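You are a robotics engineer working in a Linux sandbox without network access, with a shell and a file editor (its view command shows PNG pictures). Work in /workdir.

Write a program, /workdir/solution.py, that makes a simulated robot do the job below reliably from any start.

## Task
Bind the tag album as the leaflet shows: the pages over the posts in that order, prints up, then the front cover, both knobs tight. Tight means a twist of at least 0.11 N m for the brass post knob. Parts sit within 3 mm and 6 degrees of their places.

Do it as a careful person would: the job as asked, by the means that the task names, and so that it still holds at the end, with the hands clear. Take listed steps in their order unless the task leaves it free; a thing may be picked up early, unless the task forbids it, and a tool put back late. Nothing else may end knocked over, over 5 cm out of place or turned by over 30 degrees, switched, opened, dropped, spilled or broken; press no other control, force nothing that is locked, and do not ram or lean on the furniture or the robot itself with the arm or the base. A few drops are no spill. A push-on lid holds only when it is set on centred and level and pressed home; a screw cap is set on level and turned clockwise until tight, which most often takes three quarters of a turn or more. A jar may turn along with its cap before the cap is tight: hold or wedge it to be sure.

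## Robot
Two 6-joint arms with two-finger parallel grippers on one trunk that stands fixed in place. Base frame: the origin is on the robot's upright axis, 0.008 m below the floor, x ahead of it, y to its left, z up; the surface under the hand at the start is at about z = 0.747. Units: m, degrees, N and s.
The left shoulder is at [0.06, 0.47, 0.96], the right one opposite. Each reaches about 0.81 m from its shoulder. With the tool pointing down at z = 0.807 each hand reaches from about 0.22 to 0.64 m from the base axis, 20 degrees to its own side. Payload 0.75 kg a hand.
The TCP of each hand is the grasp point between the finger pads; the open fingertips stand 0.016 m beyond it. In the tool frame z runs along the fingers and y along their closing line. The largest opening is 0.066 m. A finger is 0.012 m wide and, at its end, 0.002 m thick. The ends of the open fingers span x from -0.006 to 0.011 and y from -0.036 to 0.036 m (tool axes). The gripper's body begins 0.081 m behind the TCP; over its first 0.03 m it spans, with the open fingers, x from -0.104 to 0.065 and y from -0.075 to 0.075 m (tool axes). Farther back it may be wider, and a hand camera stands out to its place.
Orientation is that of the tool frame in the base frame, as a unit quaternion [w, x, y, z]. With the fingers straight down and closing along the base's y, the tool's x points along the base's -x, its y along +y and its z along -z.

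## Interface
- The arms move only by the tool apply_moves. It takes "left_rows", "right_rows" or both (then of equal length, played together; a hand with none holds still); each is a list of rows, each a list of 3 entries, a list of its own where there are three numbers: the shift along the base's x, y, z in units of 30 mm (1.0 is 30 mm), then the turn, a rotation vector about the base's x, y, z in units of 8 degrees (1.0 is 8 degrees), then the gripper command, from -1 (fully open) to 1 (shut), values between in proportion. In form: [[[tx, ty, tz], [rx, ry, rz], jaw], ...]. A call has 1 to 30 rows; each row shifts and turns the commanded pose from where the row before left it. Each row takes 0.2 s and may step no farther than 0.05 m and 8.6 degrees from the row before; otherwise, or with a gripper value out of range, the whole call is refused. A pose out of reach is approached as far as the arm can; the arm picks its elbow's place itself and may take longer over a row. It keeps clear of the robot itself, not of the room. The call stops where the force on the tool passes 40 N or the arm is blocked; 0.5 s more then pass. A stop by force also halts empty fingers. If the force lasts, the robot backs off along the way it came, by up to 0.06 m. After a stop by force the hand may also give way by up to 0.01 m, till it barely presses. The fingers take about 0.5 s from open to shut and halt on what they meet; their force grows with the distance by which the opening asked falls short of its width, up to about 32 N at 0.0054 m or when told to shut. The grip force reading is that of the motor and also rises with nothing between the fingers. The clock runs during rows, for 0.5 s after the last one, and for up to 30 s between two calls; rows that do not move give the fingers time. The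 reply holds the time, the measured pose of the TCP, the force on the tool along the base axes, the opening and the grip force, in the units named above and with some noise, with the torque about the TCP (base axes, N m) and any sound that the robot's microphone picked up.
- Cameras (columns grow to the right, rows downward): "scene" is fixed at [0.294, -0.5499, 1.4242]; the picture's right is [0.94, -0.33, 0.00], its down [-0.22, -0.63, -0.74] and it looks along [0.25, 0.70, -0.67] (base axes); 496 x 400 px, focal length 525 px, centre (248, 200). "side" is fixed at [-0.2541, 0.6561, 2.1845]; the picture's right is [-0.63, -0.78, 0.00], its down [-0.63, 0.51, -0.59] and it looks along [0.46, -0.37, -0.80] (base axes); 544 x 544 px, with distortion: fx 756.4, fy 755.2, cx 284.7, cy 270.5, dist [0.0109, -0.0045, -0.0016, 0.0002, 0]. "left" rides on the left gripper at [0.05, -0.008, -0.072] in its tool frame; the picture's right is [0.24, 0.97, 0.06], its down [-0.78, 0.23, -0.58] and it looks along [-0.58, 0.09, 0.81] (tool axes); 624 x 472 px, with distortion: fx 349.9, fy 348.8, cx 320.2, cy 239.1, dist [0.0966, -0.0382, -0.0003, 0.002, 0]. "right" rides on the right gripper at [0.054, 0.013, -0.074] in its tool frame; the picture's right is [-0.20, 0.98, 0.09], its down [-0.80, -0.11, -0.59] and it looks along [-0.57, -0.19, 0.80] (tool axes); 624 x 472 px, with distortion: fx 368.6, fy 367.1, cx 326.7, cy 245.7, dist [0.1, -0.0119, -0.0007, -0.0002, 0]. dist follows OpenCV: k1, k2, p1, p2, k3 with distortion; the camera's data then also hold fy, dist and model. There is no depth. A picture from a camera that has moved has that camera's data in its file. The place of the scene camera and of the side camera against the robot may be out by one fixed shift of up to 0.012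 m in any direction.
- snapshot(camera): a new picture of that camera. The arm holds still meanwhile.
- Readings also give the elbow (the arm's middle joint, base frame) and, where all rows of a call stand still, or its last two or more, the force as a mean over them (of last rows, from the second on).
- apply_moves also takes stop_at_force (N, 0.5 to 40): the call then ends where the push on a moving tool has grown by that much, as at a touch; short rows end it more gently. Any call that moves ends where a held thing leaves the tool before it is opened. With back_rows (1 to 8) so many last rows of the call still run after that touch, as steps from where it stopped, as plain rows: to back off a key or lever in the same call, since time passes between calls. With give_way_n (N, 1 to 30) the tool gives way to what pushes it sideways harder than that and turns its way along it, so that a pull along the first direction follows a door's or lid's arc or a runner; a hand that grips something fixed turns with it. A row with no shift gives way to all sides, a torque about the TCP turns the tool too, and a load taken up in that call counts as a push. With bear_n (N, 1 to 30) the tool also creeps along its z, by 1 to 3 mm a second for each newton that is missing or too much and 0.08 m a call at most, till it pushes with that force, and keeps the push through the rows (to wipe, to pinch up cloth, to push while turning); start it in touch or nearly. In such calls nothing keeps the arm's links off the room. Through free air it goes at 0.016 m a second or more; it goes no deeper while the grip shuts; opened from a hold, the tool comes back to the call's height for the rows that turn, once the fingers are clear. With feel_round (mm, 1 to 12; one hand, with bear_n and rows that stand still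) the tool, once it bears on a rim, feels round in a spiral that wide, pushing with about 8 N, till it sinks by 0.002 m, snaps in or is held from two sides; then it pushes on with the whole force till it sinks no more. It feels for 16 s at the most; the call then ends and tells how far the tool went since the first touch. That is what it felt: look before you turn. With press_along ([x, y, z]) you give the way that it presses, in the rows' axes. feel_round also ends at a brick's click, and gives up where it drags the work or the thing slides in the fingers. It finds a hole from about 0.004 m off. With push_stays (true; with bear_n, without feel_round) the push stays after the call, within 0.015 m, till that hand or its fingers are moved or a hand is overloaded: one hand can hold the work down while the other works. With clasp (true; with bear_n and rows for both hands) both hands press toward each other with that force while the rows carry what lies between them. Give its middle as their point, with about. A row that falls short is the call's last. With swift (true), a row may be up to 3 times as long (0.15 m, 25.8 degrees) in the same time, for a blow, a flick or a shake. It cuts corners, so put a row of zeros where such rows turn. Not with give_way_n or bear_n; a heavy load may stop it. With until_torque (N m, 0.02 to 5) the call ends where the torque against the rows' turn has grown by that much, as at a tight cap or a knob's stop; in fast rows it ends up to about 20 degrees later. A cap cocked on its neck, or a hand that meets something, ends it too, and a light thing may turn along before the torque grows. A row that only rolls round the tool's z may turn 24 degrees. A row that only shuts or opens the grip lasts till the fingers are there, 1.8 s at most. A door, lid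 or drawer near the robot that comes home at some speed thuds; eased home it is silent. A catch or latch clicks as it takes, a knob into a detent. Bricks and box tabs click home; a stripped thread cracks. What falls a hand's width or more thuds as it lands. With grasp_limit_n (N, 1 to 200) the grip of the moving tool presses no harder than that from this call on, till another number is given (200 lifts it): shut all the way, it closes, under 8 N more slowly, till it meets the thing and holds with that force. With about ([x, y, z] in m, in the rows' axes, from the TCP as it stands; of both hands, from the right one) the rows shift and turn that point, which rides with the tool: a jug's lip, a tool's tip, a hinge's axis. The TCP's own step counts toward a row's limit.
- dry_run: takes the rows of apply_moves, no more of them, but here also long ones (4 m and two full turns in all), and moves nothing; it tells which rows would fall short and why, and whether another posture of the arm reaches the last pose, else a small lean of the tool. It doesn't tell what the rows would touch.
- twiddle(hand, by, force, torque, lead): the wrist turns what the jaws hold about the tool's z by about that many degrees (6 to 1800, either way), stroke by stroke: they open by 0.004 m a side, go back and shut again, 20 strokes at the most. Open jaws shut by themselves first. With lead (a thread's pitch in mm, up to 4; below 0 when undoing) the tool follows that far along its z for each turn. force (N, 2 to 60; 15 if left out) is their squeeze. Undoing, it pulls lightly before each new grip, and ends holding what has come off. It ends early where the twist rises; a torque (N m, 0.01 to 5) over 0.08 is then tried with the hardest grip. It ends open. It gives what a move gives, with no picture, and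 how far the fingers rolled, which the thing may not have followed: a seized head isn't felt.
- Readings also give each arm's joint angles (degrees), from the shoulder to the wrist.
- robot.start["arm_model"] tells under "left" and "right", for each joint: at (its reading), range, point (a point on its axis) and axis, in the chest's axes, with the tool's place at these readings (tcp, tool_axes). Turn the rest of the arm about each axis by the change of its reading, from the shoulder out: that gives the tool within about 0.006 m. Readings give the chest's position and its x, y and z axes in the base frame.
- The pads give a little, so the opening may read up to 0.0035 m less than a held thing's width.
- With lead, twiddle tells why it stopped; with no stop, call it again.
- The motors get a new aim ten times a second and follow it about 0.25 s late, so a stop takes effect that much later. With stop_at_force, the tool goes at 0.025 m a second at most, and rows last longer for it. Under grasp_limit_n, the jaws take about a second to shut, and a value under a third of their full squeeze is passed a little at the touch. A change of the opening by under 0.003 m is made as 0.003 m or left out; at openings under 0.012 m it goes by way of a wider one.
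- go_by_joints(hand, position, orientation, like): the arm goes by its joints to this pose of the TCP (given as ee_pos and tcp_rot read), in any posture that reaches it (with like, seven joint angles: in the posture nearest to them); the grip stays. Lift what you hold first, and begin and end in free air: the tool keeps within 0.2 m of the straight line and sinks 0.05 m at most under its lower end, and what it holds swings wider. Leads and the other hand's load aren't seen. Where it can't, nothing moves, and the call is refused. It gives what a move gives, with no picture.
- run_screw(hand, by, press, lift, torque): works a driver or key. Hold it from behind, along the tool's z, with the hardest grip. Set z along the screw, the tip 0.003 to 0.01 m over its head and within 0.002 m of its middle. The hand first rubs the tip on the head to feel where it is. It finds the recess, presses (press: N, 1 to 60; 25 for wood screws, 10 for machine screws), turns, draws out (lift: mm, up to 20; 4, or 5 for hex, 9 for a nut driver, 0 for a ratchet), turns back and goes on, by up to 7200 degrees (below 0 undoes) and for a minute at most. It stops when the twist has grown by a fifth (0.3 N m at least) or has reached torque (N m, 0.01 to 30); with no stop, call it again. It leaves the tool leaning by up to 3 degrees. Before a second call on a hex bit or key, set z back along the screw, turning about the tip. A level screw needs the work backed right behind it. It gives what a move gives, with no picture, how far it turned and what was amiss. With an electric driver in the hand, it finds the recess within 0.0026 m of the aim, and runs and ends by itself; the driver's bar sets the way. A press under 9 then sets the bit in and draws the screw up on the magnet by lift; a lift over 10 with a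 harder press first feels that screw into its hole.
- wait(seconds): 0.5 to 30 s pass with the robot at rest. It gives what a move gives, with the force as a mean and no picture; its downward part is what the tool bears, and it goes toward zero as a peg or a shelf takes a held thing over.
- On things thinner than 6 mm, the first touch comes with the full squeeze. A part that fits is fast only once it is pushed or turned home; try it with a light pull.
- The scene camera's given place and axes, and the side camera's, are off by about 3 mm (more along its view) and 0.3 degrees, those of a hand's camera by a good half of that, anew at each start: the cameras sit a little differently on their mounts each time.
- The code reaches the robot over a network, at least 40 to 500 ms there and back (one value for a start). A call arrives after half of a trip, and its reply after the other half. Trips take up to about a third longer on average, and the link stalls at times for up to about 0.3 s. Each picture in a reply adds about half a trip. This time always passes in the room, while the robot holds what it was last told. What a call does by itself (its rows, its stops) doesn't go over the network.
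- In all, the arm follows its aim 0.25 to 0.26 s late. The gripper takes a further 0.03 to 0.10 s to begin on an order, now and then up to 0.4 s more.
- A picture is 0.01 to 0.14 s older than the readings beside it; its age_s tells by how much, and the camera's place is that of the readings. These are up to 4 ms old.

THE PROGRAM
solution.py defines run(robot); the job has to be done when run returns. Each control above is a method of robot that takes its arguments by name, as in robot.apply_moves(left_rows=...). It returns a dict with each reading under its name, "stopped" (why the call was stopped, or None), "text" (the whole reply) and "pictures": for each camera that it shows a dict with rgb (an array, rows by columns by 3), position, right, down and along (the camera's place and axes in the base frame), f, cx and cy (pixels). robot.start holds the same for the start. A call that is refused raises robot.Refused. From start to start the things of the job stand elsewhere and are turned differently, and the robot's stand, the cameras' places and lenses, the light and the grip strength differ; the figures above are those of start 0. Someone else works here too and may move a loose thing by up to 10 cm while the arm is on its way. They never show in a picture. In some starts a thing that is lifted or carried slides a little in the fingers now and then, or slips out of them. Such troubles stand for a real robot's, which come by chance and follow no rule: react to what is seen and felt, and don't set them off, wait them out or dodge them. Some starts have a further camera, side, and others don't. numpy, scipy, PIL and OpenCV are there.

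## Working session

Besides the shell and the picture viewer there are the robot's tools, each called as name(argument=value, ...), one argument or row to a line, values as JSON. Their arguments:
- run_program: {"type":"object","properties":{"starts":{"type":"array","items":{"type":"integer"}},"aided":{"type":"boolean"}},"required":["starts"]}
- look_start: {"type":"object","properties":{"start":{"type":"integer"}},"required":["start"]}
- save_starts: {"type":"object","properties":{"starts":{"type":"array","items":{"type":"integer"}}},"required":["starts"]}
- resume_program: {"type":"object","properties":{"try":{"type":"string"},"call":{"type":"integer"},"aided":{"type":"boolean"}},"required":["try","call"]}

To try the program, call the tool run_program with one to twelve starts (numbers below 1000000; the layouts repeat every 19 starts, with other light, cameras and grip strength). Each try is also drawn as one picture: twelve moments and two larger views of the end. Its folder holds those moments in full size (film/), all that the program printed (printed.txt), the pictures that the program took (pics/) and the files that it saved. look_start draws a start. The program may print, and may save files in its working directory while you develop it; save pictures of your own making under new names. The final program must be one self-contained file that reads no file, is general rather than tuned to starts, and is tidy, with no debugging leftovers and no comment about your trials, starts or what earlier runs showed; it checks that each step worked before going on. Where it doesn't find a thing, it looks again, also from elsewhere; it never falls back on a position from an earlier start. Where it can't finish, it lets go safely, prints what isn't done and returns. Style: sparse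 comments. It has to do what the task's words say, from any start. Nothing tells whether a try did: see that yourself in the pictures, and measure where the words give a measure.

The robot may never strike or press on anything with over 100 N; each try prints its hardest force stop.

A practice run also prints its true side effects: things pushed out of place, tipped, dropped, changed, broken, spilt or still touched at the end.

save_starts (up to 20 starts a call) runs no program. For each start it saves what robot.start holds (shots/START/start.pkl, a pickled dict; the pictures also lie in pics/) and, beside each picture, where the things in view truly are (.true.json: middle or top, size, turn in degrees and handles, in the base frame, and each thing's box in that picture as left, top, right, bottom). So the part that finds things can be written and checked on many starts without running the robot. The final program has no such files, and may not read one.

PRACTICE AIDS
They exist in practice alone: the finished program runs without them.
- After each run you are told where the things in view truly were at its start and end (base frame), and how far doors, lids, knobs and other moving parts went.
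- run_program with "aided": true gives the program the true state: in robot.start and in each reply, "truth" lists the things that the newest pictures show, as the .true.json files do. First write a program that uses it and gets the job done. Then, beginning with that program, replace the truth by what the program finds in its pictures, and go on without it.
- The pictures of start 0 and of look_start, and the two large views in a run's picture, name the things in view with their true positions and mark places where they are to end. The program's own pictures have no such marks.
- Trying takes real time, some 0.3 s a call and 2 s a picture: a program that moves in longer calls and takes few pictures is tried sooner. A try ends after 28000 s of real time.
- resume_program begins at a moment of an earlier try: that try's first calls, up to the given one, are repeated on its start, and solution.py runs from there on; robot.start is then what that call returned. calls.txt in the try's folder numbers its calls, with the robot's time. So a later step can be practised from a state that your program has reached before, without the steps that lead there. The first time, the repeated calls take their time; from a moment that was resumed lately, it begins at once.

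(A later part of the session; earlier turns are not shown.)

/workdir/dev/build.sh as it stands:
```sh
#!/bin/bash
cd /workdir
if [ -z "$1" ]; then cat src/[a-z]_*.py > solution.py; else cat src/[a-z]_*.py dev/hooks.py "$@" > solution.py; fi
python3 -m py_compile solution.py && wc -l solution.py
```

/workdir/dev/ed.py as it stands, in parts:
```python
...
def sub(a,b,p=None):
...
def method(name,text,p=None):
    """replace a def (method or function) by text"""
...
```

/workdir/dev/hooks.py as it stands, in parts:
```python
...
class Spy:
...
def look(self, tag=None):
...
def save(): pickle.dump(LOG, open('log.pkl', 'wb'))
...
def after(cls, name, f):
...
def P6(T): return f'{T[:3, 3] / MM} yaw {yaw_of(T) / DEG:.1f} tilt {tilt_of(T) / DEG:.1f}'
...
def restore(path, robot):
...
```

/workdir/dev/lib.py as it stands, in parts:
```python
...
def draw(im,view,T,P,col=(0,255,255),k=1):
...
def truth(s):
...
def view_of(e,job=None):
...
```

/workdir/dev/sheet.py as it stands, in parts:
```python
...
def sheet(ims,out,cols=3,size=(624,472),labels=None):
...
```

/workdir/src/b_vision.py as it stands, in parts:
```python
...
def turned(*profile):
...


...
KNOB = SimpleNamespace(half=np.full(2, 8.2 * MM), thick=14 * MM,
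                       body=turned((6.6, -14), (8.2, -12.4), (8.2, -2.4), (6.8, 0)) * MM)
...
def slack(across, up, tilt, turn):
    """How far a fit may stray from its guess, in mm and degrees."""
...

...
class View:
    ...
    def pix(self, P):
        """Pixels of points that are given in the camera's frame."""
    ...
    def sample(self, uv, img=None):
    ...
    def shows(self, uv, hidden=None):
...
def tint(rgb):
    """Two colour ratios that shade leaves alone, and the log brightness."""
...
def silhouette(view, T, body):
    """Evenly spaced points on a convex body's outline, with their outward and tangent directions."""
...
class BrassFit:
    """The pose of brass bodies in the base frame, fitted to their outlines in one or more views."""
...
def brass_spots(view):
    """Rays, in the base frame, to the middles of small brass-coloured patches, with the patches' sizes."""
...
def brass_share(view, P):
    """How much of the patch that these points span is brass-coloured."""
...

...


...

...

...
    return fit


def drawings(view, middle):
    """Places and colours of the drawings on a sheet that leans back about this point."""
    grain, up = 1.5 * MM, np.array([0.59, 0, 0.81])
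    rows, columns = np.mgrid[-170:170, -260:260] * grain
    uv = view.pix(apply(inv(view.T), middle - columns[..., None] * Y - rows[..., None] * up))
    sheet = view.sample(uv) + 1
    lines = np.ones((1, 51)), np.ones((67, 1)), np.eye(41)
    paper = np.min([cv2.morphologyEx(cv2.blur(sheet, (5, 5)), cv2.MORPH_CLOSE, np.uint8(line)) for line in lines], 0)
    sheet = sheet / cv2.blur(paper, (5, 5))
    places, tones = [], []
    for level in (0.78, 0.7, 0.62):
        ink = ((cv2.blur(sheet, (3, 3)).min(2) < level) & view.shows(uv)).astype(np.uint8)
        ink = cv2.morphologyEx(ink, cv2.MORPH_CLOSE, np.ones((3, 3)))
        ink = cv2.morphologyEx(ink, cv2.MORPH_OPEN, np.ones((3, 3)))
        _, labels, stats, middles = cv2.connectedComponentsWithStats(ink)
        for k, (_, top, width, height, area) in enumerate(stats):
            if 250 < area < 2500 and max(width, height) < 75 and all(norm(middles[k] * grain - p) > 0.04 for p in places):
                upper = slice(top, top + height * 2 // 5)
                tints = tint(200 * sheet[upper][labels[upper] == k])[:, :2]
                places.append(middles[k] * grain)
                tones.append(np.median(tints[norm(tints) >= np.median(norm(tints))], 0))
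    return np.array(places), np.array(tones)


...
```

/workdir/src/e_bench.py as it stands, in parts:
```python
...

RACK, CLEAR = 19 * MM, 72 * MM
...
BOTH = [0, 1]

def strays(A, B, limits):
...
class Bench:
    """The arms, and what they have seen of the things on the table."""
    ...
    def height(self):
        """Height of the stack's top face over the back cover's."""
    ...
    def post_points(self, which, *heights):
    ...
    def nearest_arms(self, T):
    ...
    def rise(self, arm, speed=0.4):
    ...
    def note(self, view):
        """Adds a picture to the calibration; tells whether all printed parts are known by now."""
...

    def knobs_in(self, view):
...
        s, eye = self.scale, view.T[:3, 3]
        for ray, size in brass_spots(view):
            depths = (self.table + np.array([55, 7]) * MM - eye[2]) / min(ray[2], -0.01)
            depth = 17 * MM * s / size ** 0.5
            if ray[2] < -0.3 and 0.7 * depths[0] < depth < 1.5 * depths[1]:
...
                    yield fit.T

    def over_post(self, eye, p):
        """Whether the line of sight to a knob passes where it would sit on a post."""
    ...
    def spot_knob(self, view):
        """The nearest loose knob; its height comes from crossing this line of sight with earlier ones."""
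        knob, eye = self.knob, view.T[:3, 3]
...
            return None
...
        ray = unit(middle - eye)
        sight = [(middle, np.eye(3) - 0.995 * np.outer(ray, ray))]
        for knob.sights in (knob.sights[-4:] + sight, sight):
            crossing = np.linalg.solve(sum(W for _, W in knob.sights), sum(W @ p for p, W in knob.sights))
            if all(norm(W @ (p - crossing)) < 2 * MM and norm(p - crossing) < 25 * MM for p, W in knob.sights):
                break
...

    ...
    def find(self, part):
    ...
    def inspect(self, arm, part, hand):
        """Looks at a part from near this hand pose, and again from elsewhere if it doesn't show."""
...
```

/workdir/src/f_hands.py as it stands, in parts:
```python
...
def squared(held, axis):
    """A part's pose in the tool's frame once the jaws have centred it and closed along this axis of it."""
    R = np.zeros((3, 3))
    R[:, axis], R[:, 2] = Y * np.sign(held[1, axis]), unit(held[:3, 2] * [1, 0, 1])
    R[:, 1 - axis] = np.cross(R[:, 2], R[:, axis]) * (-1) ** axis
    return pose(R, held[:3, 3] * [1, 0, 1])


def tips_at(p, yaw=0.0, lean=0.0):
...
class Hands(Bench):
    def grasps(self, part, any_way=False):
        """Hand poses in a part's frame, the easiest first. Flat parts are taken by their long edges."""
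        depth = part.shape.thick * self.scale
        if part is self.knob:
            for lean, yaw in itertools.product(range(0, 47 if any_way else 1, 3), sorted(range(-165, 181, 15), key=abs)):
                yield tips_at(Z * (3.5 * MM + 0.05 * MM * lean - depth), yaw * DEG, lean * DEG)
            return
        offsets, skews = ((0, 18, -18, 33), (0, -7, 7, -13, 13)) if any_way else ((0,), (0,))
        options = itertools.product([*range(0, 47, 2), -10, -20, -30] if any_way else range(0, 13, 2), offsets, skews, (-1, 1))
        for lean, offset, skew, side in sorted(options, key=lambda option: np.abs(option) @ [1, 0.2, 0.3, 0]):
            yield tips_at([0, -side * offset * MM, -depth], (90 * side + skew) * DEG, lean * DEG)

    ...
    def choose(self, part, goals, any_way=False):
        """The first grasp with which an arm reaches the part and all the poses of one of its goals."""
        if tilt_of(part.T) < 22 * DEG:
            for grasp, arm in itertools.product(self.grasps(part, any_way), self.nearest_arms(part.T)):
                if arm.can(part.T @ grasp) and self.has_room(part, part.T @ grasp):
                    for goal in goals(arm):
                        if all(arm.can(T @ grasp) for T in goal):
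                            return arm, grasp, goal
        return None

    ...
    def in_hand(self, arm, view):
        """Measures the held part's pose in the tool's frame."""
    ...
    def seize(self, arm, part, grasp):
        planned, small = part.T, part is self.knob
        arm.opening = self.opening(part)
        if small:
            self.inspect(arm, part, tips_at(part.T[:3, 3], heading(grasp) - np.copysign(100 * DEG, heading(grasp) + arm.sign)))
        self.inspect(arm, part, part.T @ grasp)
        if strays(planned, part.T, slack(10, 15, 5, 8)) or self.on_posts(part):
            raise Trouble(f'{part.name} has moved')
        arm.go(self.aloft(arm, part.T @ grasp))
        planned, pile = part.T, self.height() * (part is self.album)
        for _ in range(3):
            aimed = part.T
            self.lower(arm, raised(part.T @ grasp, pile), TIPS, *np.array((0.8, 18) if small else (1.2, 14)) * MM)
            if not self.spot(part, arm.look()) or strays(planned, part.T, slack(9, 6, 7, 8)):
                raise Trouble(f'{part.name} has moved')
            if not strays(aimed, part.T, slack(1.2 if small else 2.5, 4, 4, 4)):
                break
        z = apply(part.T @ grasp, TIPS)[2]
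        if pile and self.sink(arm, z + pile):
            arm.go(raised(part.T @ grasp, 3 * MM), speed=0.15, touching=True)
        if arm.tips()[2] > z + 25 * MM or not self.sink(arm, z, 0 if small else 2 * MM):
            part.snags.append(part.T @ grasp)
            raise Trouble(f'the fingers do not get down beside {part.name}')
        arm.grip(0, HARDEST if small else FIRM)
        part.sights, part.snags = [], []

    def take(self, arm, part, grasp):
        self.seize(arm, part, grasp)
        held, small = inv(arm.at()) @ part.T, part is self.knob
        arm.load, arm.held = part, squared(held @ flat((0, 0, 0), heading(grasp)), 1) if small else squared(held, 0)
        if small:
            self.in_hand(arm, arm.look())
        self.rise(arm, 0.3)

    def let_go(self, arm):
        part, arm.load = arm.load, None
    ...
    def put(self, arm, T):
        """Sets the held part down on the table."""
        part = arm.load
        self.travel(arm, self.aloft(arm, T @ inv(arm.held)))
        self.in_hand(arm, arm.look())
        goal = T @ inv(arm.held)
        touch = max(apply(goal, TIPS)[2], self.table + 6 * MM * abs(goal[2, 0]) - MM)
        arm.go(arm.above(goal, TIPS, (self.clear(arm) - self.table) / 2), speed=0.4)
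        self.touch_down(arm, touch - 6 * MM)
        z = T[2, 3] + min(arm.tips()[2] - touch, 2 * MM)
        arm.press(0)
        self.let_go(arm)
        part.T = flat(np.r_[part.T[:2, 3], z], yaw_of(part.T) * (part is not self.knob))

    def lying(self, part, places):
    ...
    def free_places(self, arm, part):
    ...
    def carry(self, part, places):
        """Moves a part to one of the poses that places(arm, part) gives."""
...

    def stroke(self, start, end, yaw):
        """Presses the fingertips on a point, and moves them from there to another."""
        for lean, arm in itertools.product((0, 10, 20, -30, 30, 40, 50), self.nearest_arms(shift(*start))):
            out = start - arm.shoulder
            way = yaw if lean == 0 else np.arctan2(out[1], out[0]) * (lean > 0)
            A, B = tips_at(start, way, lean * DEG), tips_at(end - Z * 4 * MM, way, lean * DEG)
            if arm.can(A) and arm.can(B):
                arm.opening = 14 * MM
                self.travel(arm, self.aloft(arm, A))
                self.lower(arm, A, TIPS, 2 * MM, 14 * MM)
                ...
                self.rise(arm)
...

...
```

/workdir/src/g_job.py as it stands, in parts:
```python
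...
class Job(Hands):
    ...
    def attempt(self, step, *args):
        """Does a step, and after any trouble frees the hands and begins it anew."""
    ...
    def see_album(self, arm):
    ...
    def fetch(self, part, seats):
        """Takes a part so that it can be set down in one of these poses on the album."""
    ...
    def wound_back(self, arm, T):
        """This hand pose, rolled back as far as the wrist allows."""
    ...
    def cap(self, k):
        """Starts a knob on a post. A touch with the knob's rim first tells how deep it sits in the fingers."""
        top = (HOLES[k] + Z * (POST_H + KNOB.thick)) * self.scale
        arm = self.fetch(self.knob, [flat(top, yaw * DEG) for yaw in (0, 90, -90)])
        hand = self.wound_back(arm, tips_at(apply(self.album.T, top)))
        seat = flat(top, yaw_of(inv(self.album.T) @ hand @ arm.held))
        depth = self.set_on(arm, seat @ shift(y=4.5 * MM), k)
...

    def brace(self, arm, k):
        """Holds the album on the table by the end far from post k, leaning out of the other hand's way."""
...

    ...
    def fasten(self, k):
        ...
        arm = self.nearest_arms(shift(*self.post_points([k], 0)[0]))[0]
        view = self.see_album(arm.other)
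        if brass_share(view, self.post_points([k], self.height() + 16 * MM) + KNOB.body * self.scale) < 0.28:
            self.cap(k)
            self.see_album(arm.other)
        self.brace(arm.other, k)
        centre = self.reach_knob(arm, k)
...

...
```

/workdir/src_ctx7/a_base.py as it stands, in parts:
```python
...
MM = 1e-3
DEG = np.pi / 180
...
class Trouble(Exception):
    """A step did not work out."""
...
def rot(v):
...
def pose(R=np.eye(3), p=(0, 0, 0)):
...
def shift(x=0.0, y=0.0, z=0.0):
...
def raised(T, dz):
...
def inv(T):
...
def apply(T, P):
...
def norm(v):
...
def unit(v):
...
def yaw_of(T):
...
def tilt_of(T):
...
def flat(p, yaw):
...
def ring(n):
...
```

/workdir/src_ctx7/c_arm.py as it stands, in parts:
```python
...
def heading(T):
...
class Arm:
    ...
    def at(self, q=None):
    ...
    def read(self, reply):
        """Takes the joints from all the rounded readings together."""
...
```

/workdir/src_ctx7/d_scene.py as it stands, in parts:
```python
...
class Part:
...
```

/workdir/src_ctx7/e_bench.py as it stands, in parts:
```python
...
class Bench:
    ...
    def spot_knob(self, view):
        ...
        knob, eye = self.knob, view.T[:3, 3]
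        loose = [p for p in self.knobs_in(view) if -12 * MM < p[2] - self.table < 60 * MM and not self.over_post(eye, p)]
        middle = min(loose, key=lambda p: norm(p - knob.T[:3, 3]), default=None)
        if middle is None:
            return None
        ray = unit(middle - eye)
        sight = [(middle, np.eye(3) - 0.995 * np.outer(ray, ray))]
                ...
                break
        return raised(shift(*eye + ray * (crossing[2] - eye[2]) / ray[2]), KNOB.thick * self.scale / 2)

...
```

View /workdir/v/a.png

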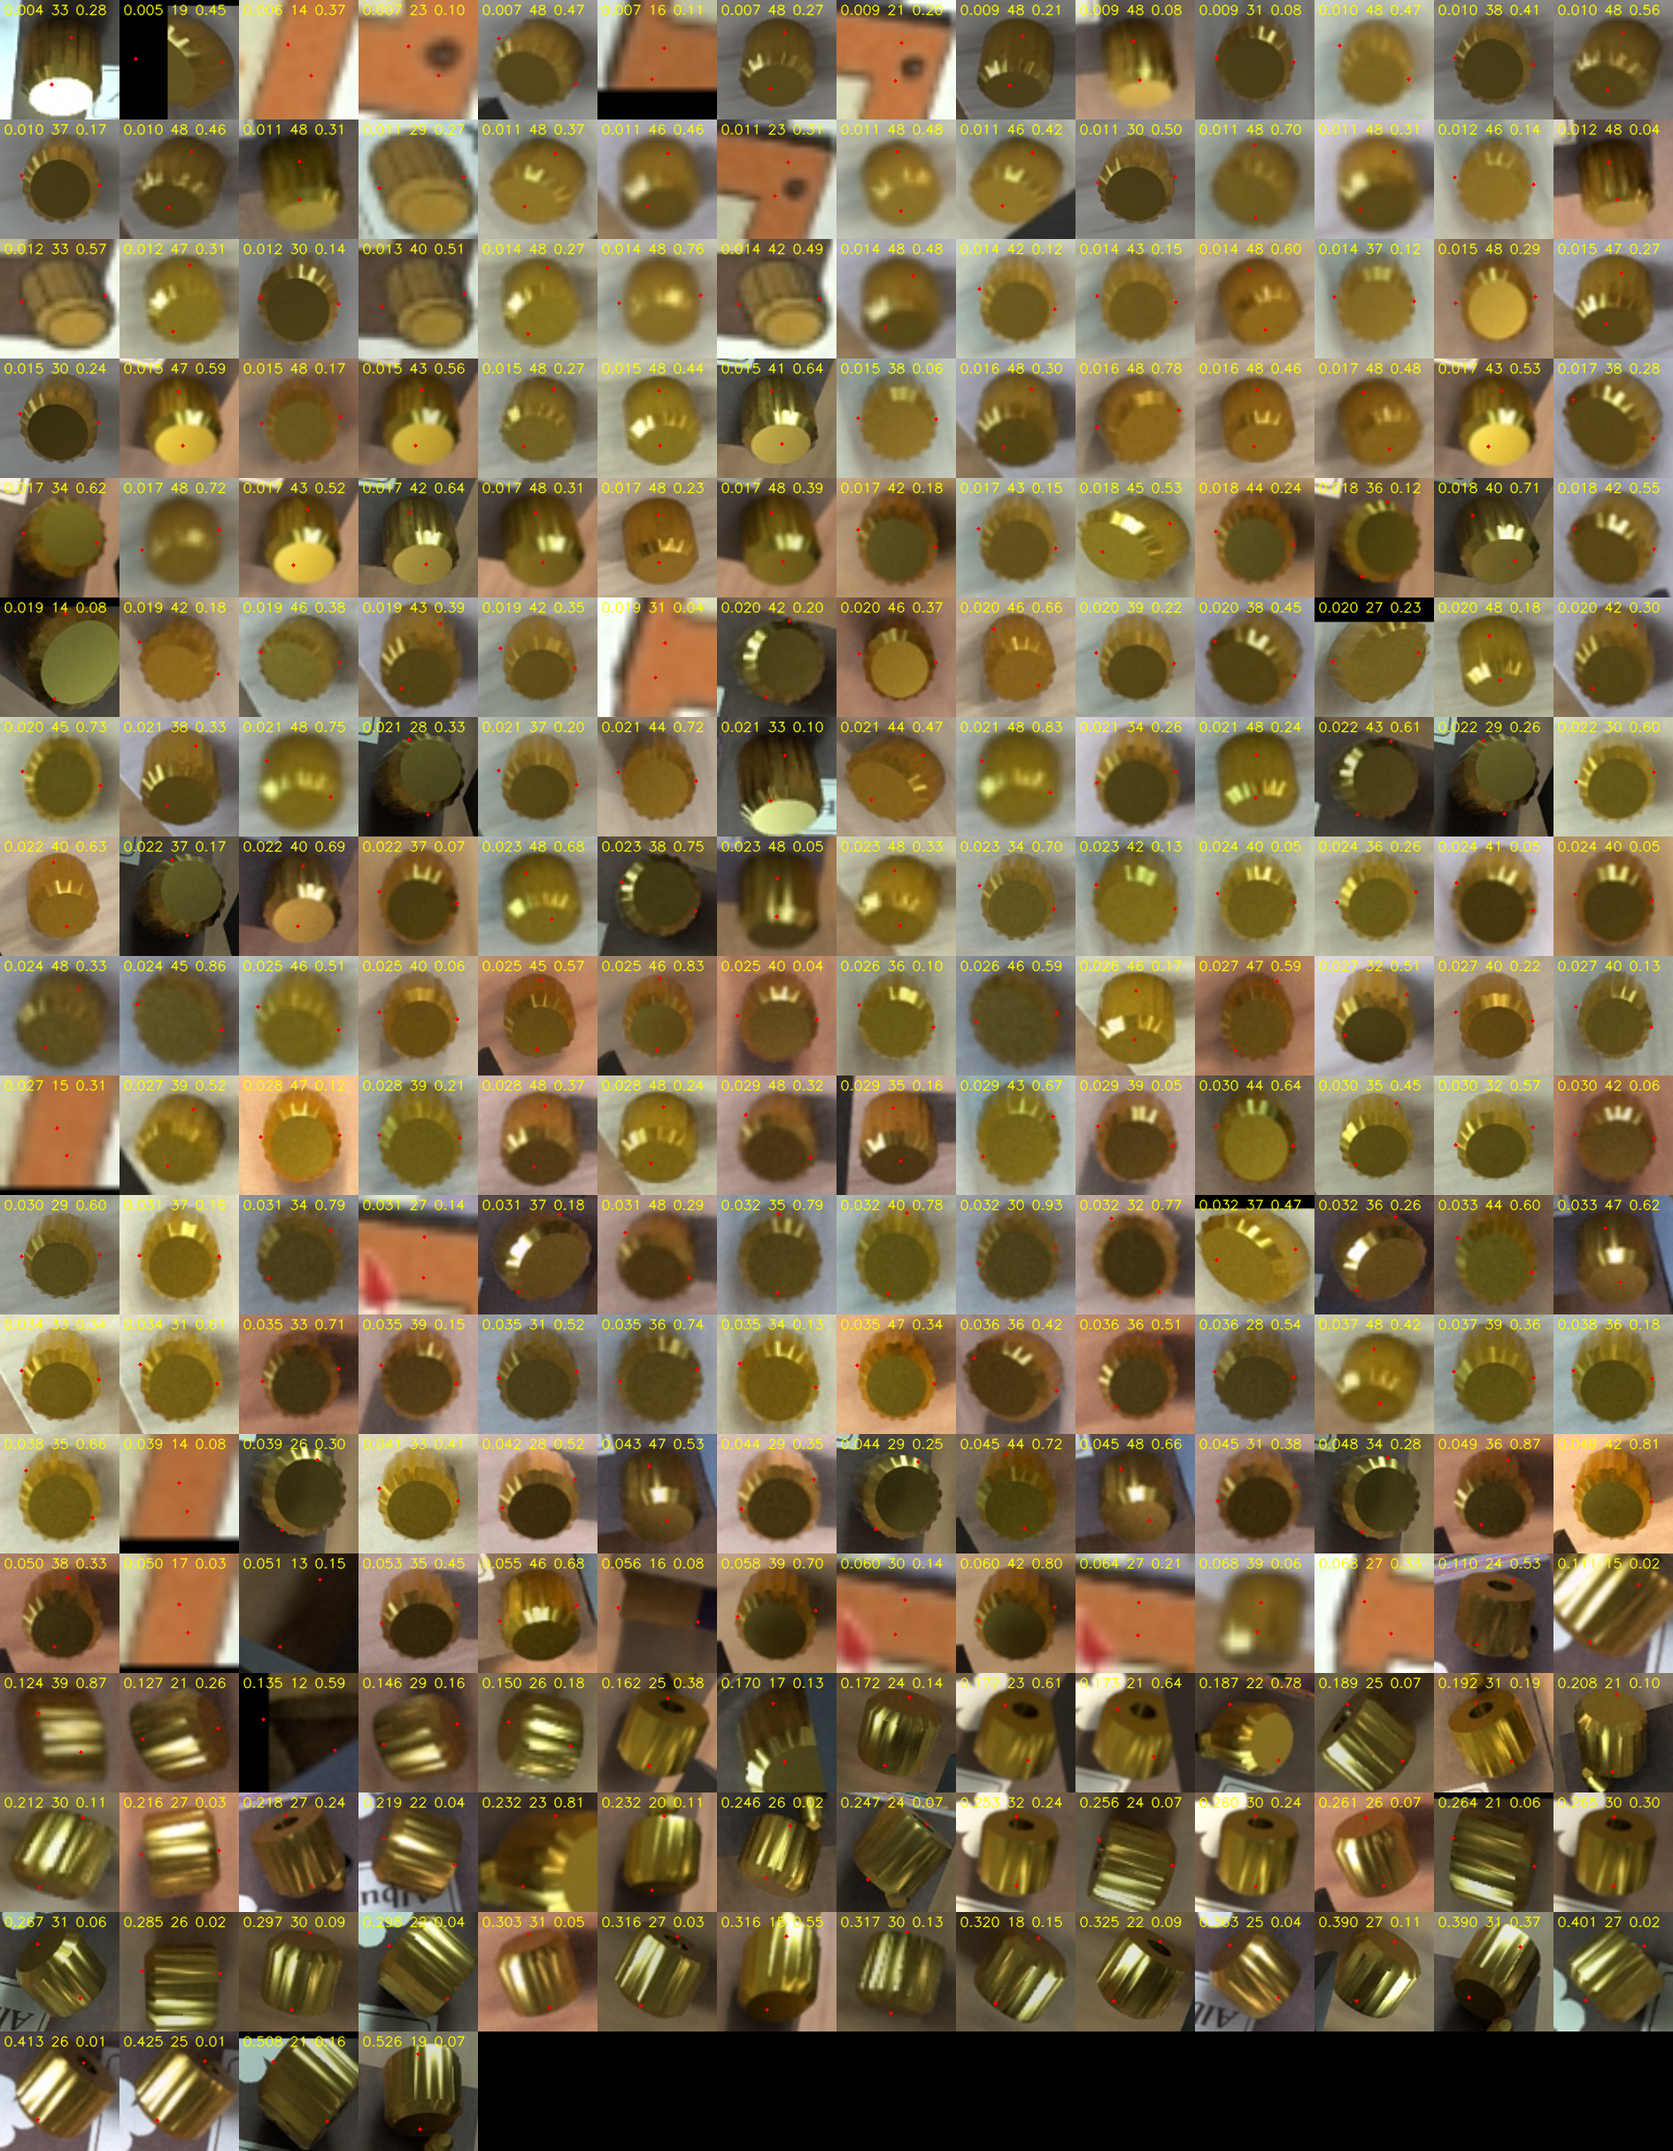

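```bash
cd /workdir; python3 - <<'X'
exec(open('/workdir/dev/ed.py').read())
sub('''def drawings(view, middle):''','''def knob_at(middle, axis):
    """The pose of a knob's middle when it rests with its top about along this axis."""
    quarters = round(np.arctan2(norm(axis[:2]), axis[2]) / (90 * DEG))
    return pose(rot(Z * np.arctan2(axis[1], axis[0]) * (quarters == 1)) @ rot(Y * quarters * 90 * DEG), middle)


def fit_knob(view, middle, scale, axis):
    """Fits a knob, standing or lying: its ends are smooth, its side is ribbed and its foot has a hole."""
    def shade(T, P):
        return tint(view.sample(view.pix(apply(inv(view.T) @ T, P * MM * scale))))[..., 2]

    def fitted(T):
        lying = abs(T[2, 2]) < 0.5
        loose = slack(20, 20, 0.1, 0.1) + np.r_[0, 0, 0, X] * 5 * DEG * lying
        return BrassFit([view], [(KNOB.body + Z * KNOB.thick / 2) * scale], T, loose)

    fit, end = fitted(shift(*middle)), ring(40) * 4.7 + Z * 7
    if np.percentile(np.abs(np.diff(shade(fit.T, end))), 80) > 0.13:
        ribs = ring(48)[18:31, None] * 8 + np.outer(np.arange(-4, 5), Z)
        T = min((knob_at(fit.T[:3, 3], way) for way in ring(72)[:36]), key=lambda T: np.abs(np.diff(shade(T, ribs))).mean())
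        fit = fitted(knob_at(T[:3, 3], T[:3, 2] * np.sign((inv(T) @ view.T)[2, 3])))
    middle, near = fit.T[:3, 3], fit.T[:3, 2]
    if near @ unit(view.T[:3, 3] - middle) > 0.3:
        bore = shade(fit.T, turned((0.8, 7), (1.8, 7)))
        axis = near * np.sign(np.percentile(bore, 25) - np.percentile(shade(fit.T, end), 25) + 0.15)
    fit.T = knob_at(middle, near if near @ axis >= 0 else -near)
    return fit


def drawings(view, middle):''')
method('knobs_in','''
    def knobs_in(self, view):
        """Poses of the middles of the knobs in a picture, at the distances that their sizes suggest."""
        s, eye = self.scale, view.T[:3, 3]
        for ray, size in brass_spots(view):
            depths = (self.table + np.array([55, 7]) * MM - eye[2]) / min(ray[2], -0.01)
            depth = 17 * MM * s / size ** 0.5
            if ray[2] < -0.3 and 0.7 * depths[0] < depth < 1.5 * depths[1]:
                fit = fit_knob(view, eye + ray * np.clip(depth, *depths), s, self.knob.T[:3, 2])
                body = apply(fit.T, (KNOB.body + Z * KNOB.thick / 2) * s)
                if fit.good and fit.hits[0] >= 24 and brass_share(view, body) > 0.45 and fit.T[0, 3] < LEAFLET_X:
                    yield fit.T
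''')
sub('''        loose = [p for p in self.knobs_in(view) if -12 * MM < p[2] - self.table < 60 * MM and not self.over_post(eye, p)]
        middle = min(loose, key=lambda p: norm(p - knob.T[:3, 3]), default=None)
        if middle is None:
            return None
''','''        loose = [T[:3, 2:].T for T in self.knobs_in(view)
                 if -12 * MM < T[2, 3] - self.table < 60 * MM and not self.over_post(eye, T[:3, 3])]
        if not loose:
            return None
        axis, middle = min(loose, key=lambda found: norm(found[1] - knob.T[:3, 3]))
''')
sub('''        return raised(shift(*eye + ray * (crossing[2] - eye[2]) / ray[2]), KNOB.thick * self.scale / 2)''','''        return knob_at(eye + ray * (crossing[2] - eye[2]) / ray[2], axis) @ shift(z=KNOB.thick * self.scale / 2)''')
sub('RACK, CLEAR = 19 * MM, 72 * MM\n','RACK, CLEAR = 19 * MM, 72 * MM\nLEAFLET_X = 0.77\n')
X
cat > dev/t69.py <<'X'
exec(open('/workdir/dev/lib.py').read())
R=[]
for run,e,s,table in pickle.load(open('/workdir/dev/knobs.pkl','rb')):
    view=view_of(e); eye=view.T[:3,3]; got=[]
    job=SimpleNamespace(scale=s,table=table,knob=Part(KNOB,np.eye(4)))
    for T in Bench.knobs_in(job,view):
            p,a=T[:3,3],T[:3,2]
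            if all(norm(unit(p-eye)-unit(q-eye))>0.03 for q in got):
                got.append(p)
                shade=lambda T,P: tint(view.sample(view.pix(apply(inv(view.T) @ T, P * MM * s))))[..., 2]
                end=ring(40)*4.7+Z*7
                rough=np.percentile(np.abs(np.diff(shade(shift(*p), end))), 80)
                c0=a@unit(eye-p); N=knob_at(p,a*np.sign(c0))
                hole=np.percentile(shade(N, turned((0.8, 7), (1.8, 7))), 25) - np.percentile(shade(N, end), 25)
                uv=view.pix(apply(inv(view.T),np.array([p,p+a*7*MM,p-a*7*MM])))
                r=int(14*MM*view.f[0]/apply(inv(view.T),p)[2]); c=uv[0].astype(int)
                im=cv2.resize(cv2.copyMakeBorder(view.rgb[:,:,::-1],r,r,r,r,0)[c[1]:c[1]+2*r,c[0]:c[0]+2*r],(158,158))
                for u,col in zip(uv[1:],((0,0,255),(255,255,0))): cv2.circle(im,tuple(((u-c+r)*158/2/r).astype(int)),2,col,-1)
                R.append((rough,hole,abs(c0),im,a[2],p[0]))
R.sort(key=lambda r:r[0]); print(len(R),max(r[5] for r in R),np.sort([r[1] for r in R if r[4]>0.5])[:8])
R=[r for r in R if r[4]<0.5 or r[0]>0.08]
sheet([r[3] for r in R],'/workdir/v/a.png',12,(158,158),['%.2f %.2f %.2f'%r[:3]+' LUD'[int(round(r[4]))%3+1] for r in R])
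X
time python3 dev/t69.py
```

```text
213 0.6728695468528534 [-0.13 -0.04 -0.04 -0.04 -0.04 -0.04 -0.02 -0.02]
real	0m6.173s
user	0m5.951s
sys	0m0.634s
```

View /workdir/v/a.png

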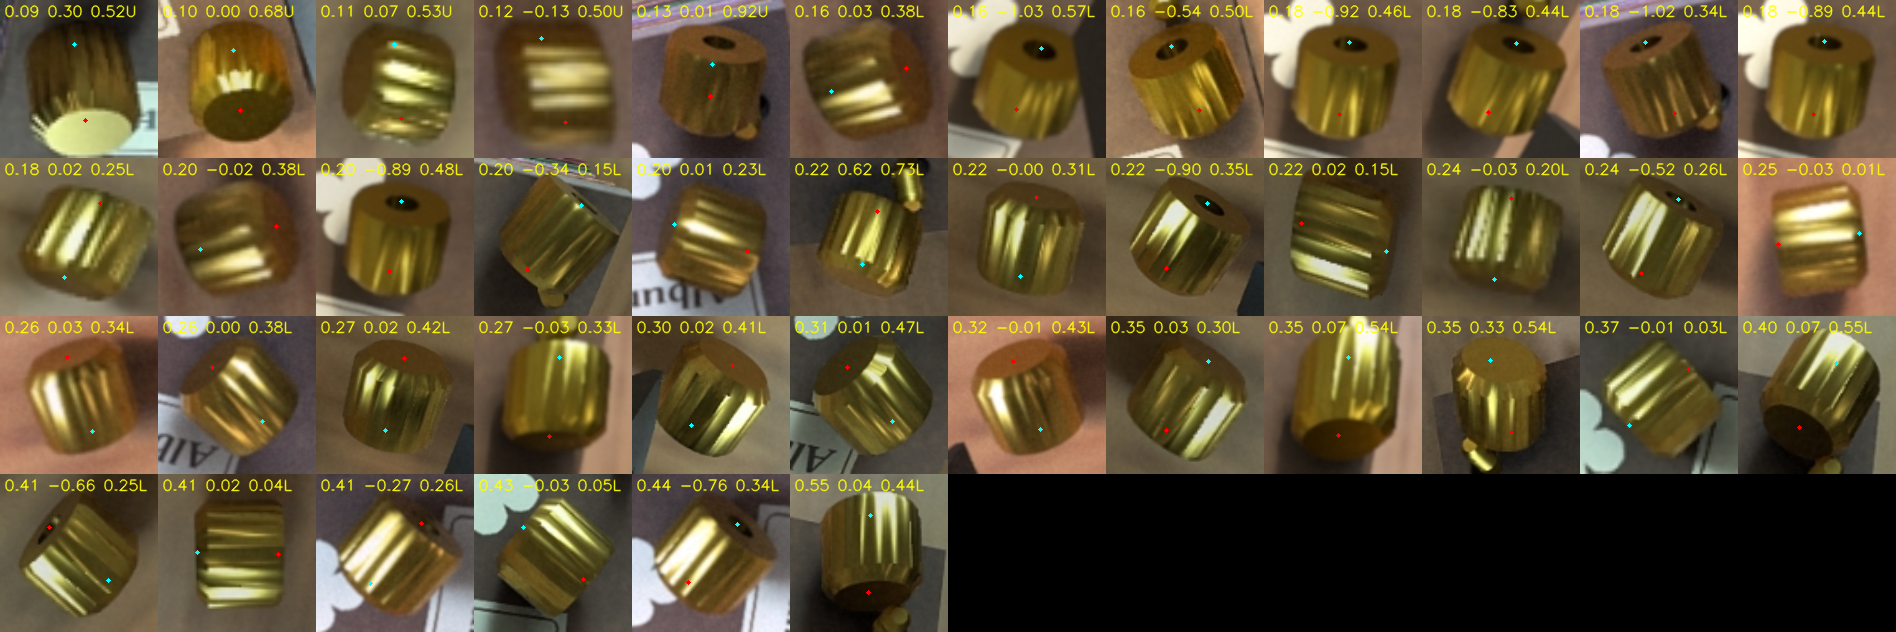

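```bash
cd /workdir; python3 - <<'X'
exec(open('/workdir/dev/ed.py').read())
sub('80) > 0.13:','80) > 0.1:')
sub('25) + 0.15)','25) + 0.3)')
X
cat > dev/t70.py <<'X'
exec(open('/workdir/dev/lib.py').read())
print([ (t['size'], [u['size'] for u in truth(s) if 'front' in u['name']]) for s in (0,1,2) for t in truth(s) if 'knob' in t['name']][::2])
R=[];U_=[]
for run,e,s,table in pickle.load(open('/workdir/dev/knobs.pkl','rb')):
    view=view_of(e); eye=view.T[:3,3]; got=[]
    job=SimpleNamespace(scale=s,table=table,knob=Part(KNOB,np.eye(4)))
    for T in Bench.knobs_in(job,view):
        p,a=T[:3,3],T[:3,2]
        if all(norm(unit(p-eye)-unit(q-eye))>0.03 for q in got):
            got.append(p)
            if abs(a[2])<.5 and abs(a@unit(eye-p))>0.3: R.append((norm(p-eye),view,T,s))
R.sort(key=lambda r:r[0]); ims=[]
for _,view,T,s in R[:12]:
    C=inv(view.T)@T; K=5; c=view.pix(C[:3,3]).astype(int)
    im=cv2.resize(view.rgb[:,:,::-1],None,fx=K,fy=K,interpolation=cv2.INTER_CUBIC); im=(255*(im/255.)**0.65).astype(np.uint8)
    draw(im,view,C,silhouette(view,C,(KNOB.body+Z*7*MM)*s)[0],(255,255,0),K)
    im=cv2.copyMakeBorder(im,235,235,235,235,0)
    ims.append(im[c[1]*K:c[1]*K+470,c[0]*K:c[0]*K+470])
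sheet(ims,'/workdir/v/a.png',4,(470,470),['']*12)
X
python3 dev/t70.py
```

```text
[([0.017, 0.017, 0.014], [[0.055, 0.096, 0.005]]), ([0.016, 0.016, 0.014], [[0.054, 0.095, 0.005]]), ([0.018, 0.018, 0.015], [[0.059, 0.103, 0.005]])]
```

View /workdir/v/a.png

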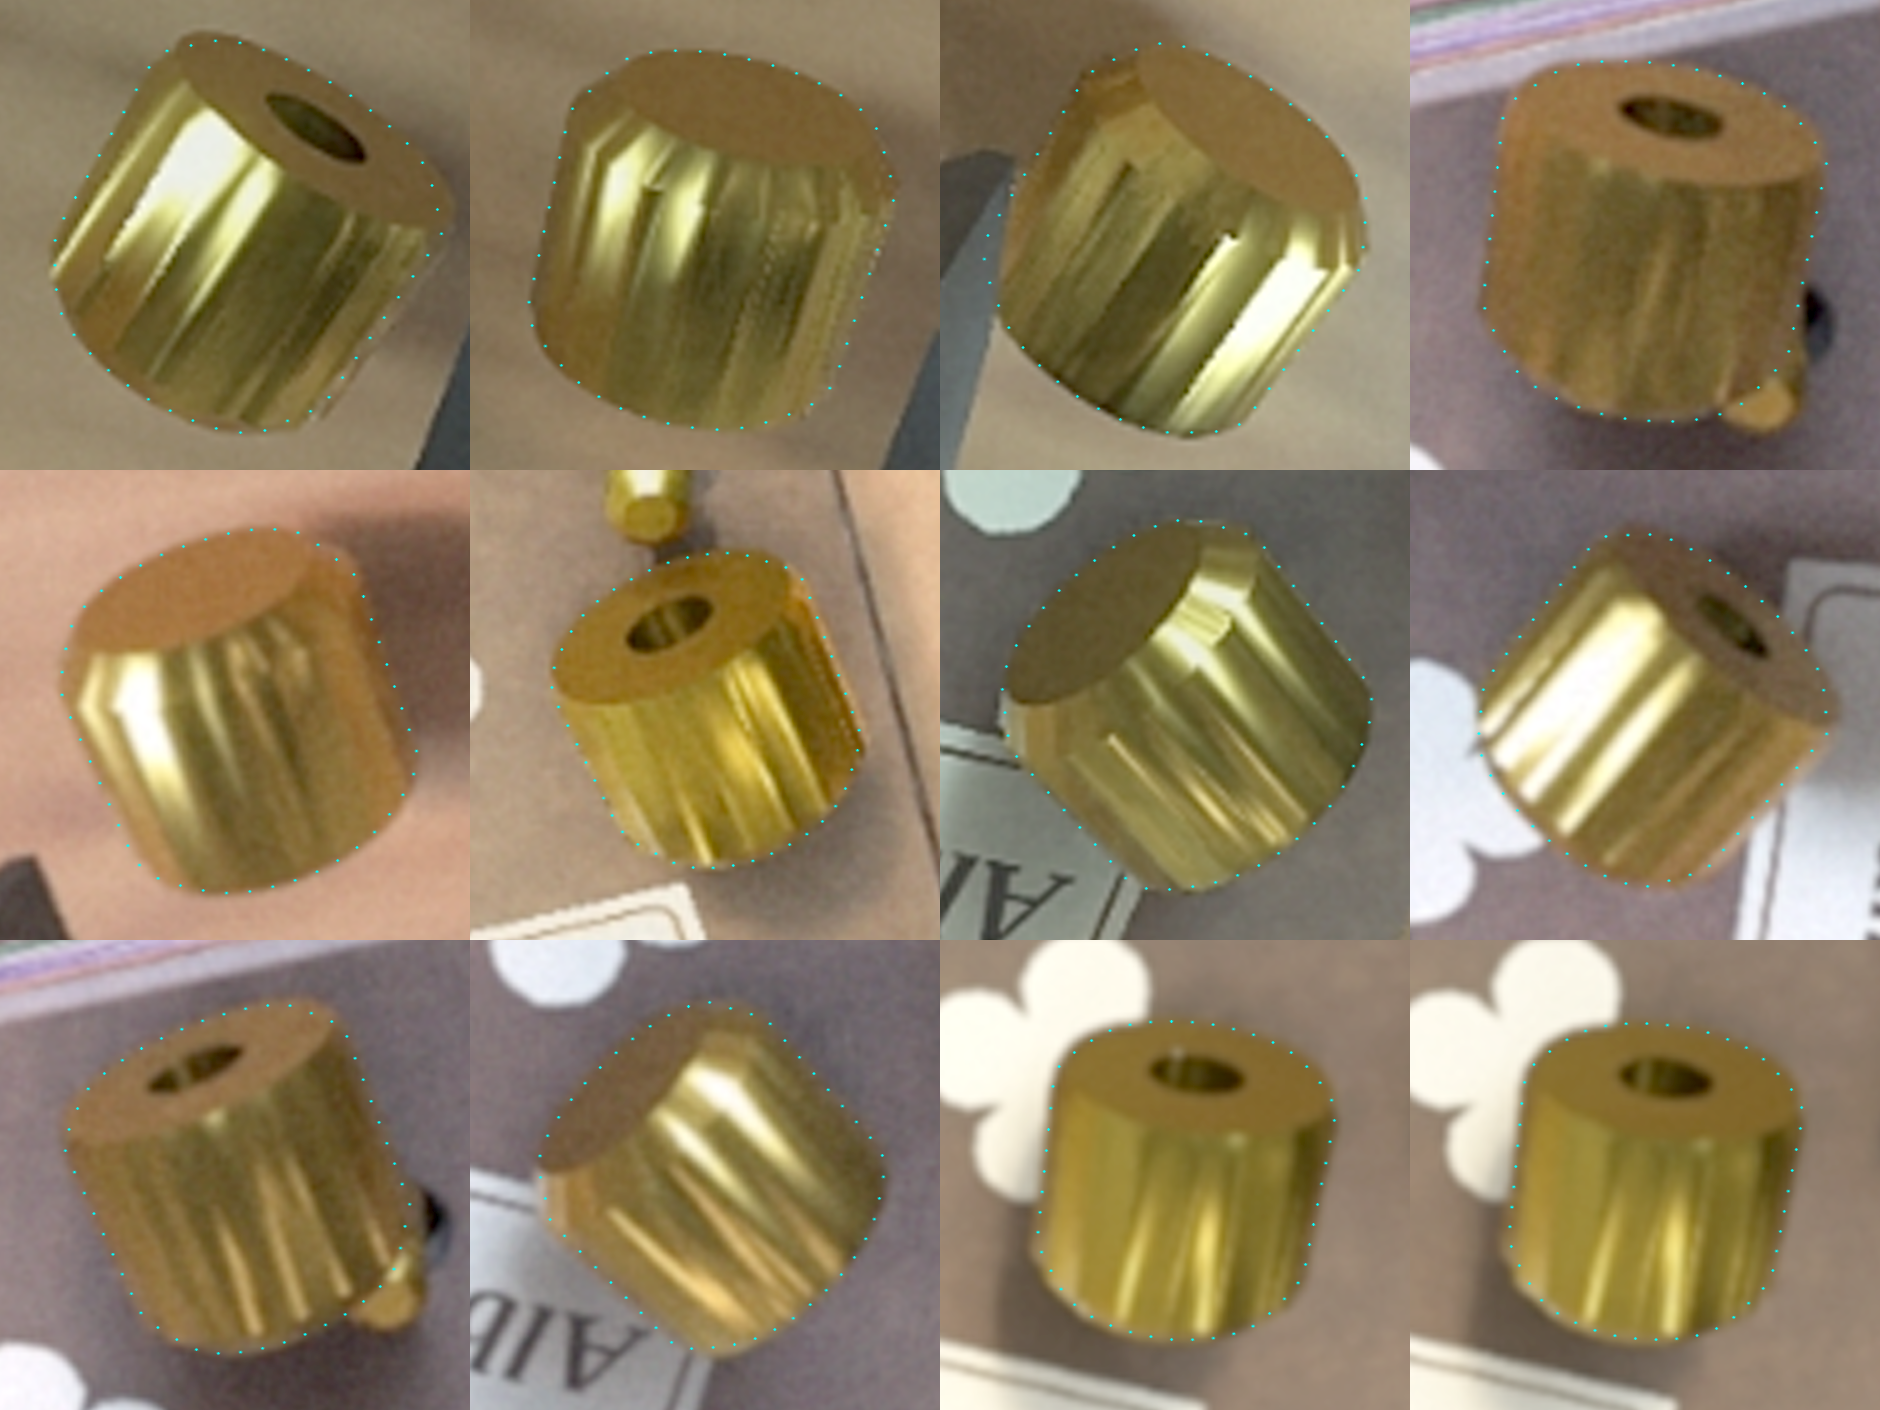

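```bash
cd /workdir; cat > dev/t71.py <<'X'
exec(open('/workdir/dev/lib.py').read())
R=[]
for run,e,s,table in pickle.load(open('/workdir/dev/knobs.pkl','rb')):
    view=view_of(e); eye=view.T[:3,3]; got=[]
    job=SimpleNamespace(scale=s,table=table,knob=Part(KNOB,np.eye(4)))
    for T in Bench.knobs_in(job,view):
        p,a=T[:3,3],T[:3,2]
        if all(norm(unit(p-eye)-unit(q-eye))>0.03 for q in got):
            got.append(p); R.append((view,T,s))
L=[r for r in R if abs(r[1][2,2])<.5]; Up=[r for r in R if r[1][2,2]>.5][::3]
def ev(body):
    out=[]
    for S in (L,Up):
        F=[BrassFit([v],[(body+Z*7*MM)*s],T,slack(20,20,.1,.1)+np.r_[0,0,0,X]*5*DEG*(S is L),(5,3,3)) for v,T,s in S]
        out+=[np.mean([f.hits[0] for f in F]),np.mean([(f.T-r[1])[2,3] for f,r in zip(F,S)])/MM]
    return np.array(out)
print('old',ev(KNOB.body))
for a,b,c,d in [(7.5,8.3,2.3,6.7),(7.3,8.3,2.3,6.7),(7.7,8.3,2.3,6.7),(7.5,8.1,2.3,6.7),(7.5,8.5,2.3,6.7),(7.5,8.3,2.0,6.7),(7.5,8.3,2.6,6.7),(7.5,8.3,2.3,6.4),(7.5,8.3,2.3,7.0)]:
    print(a,b,c,d,ev(turned((a,-14),(b,-c),(d,0))*MM))
X
python3 dev/t71.py
```

```text
old [40.73  0.05 40.64  0.06]
7.5 8.3 2.3 6.7 [37.27 -0.29 41.79  0.92]
7.3 8.3 2.3 6.7 [35.93  0.25 41.88  1.84]
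7.7 8.3 2.3 6.7 [38.39 -0.81 41.29 -0.09]
7.5 8.1 2.3 6.7 [35.8   0.23 40.88  2.47]
7.5 8.5 2.3 6.7 [37.98 -0.85 42.24 -0.77]
7.5 8.3 2.0 6.7 [37.22 -0.37 41.53  0.42]
7.5 8.3 2.6 6.7 [37.46 -0.22 42.09  1.39]
7.5 8.3 2.3 6.4 [38.07  0.28 41.9   1.09]
7.5 8.3 2.3 7.0 [36.27 -0.87 41.72  0.67]
```

```bash
cd /workdir; python3 - <<'X'
exec(open('/workdir/dev/ed.py').read())
sub('''            for lean, yaw in itertools.product(range(0, 47 if any_way else 1, 3), sorted(range(-165, 181, 15), key=abs)):
                yield tips_at(Z * (3.5 * MM + 0.05 * MM * lean - depth), yaw * DEG, lean * DEG)
''','''            yaws = (0, 180) if abs(part.T[2, 2]) < 0.5 else sorted(range(-165, 181, 15), key=abs)
            for lean, yaw in itertools.product(range(0, 47 if any_way else 1, 3), yaws):
                point = apply(part.T, -Z * depth / 2) - Z * (3.5 - 0.05 * lean) * MM
                yield inv(part.T) @ tips_at(point, heading(part.T) + yaw * DEG, lean * DEG)
''')
sub('if tilt_of(part.T) < 22 * DEG:','if part is self.knob or tilt_of(part.T) < 22 * DEG:')
sub('''            self.inspect(arm, part, tips_at(part.T[:3, 3], heading(grasp) - np.copysign(100 * DEG, heading(grasp) + arm.sign)))
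''','''            yaw = heading(part.T @ grasp)
            self.inspect(arm, part, tips_at(part.T[:3, 3], yaw - np.copysign(100 * DEG, yaw + arm.sign)))
            if part.T[:3, 2] @ planned[:3, 2] < 0.9:
                raise Trouble('a knob lies otherwise than it seemed to')
''')
method('take','''
    def take(self, arm, part, grasp):
        self.seize(arm, part, grasp)
        held = inv(arm.at()) @ part.T
        arm.load, arm.held = part, shift(y=-held[1, 3]) @ held if part is self.knob else squared(held, 0)
        if part is self.knob:
            self.in_hand(arm, arm.look())
        self.rise(arm, 0.3)
''')
sub('''        part.T = flat(np.r_[part.T[:2, 3], z], yaw_of(part.T) * (part is not self.knob))
''','''        place = np.r_[part.T[:2, 3], z]
        part.T = knob_at(place, T[:3, 2]) if part is self.knob else flat(place, yaw_of(part.T))
''')
sub('''    def stroke(self, start, end, yaw):''','''    def stand_up(self, knob):
        """Brings a toppled knob into the open; there, half a roll of the leaning hand gives it a quarter turn."""
        def places(arm, _):
            return [knob_at(apply(T, -top), -Z if axis[2] < -0.5 else Y * arm.sign) @ shift(*top)
                    for T in self.free_places(arm, knob)]

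        arm, axis, top = self.nearest_arms(knob.T)[0], knob.T[:3, 2], Z * KNOB.thick * self.scale / 2
        if all(strays(T, knob.T, slack(40, 15, 5, 25)) for T in places(arm, knob)):
            return self.carry(knob, places)
        yaw = arm.sign * 90 * DEG if axis[2] < -0.5 else heading(knob.T)
        hand = tips_at(apply(knob.T, -top), yaw, -45 * DEG) @ shift(z=3 * MM)
        self.take(arm, knob, inv(knob.T) @ hand)
        self.put(arm, hand @ pose(rot(Z * np.pi)) @ arm.held)

    def stroke(self, start, end, yaw):''')
sub('''        arm = self.fetch(self.knob, [flat(top, yaw * DEG) for yaw in (0, 90, -90)])
        hand = self.wound_back(arm, tips_at(apply(self.album.T, top)))
''','''        self.find(self.knob)
        for _ in range(4):
            if tilt_of(self.knob.T) > 45 * DEG:
                self.stand_up(self.knob)
        arm = self.fetch(self.knob, [flat(top, yaw * DEG) for yaw in (0, 90, -90)])
        arm.held, hand = squared(arm.held, 1), self.wound_back(arm, tips_at(apply(self.album.T, top)))
''')
sub('''        view = self.see_album(arm.other)
        if brass_share(view, self.post_points([k], self.height() + 16 * MM) + KNOB.body * self.scale) < 0.28:
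            self.cap(k)
            self.see_album(arm.other)
''','''        if not self.capped(arm.other, k):
            self.cap(k)
            if not self.capped(arm.other, k):
                raise Trouble('the knob has not stayed on its post')
''')
sub('''    def brace(self, arm, k):''','''    def capped(self, arm, k):
        """Whether a knob shows on post k."""
        for _ in range(3):
            view = self.see_album(arm)
            T, body = shift(*self.post_points([k], self.height() + 16 * MM)[0]), KNOB.body * self.scale
            if view.shows(view.pix(apply(inv(view.T) @ T, body))).mean() > 0.85:
                break
        return BrassFit([view], [body], T, slack(2, 2, 0.1, 0.1)).hits[0] >= 19

    def brace(self, arm, k):''')
sub("R[:, axis], R[:, 2] = Y * np.sign(held[1, axis]),","R[:, axis], R[:, 2] = np.copysign(Y, held[1, axis]),")
X
cat > dev/xc.py <<'X'
def run(robot):
    robot = Spy(robot); robot.n = CALL
    k, self = restore('/workdir/runs/RUN/state_CALL.pkl', robot)
    globals()['JOB'] = self; k = 0; globals()['TRIES'] = 5
    def topple():
        knob = self.knob; self.find(knob)
        self.carry(knob, self.free_places)
        arm = self.arms[1]; top = Z * 7 * MM
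        for _ in range(2):
            hand = tips_at(apply(knob.T, -top), 90 * DEG if knob.T[2, 2] > .5 else heading(knob.T), 45 * DEG) @ shift(z=3 * MM)
            self.take(arm, knob, inv(knob.T) @ hand)
            self.put(arm, hand @ pose(rot(Z * np.pi)) @ arm.held)
            print(SPY.n, P6(knob.T), knob.T[:3, 2])
            if _ == 0: self.attempt(self.carry, knob, lambda a, p: [knob_at([0.28, -0.2, self.table + 0.008], Y) @ shift(*top)])
    after(Hands, 'stand_up', lambda s, r, n, knob: note('stand_up', n, P6(knob.T), knob.T[:3, 2]))
    try:
        self.attempt(self.bring_album)
        topple()
        self.attempt(self.cap, 0)
        print('capped', self.capped(self.arms[1], 0), self.capped(self.arms[0], 1))
    finally:
        save(); print('\n'.join(NOTES))
X
sed 's/CALL/310/g; s/RUN/036_start1011/' dev/xc.py > dev/xr.py; dev/build.sh dev/xr.py
```

```text
1954 solution.py
```

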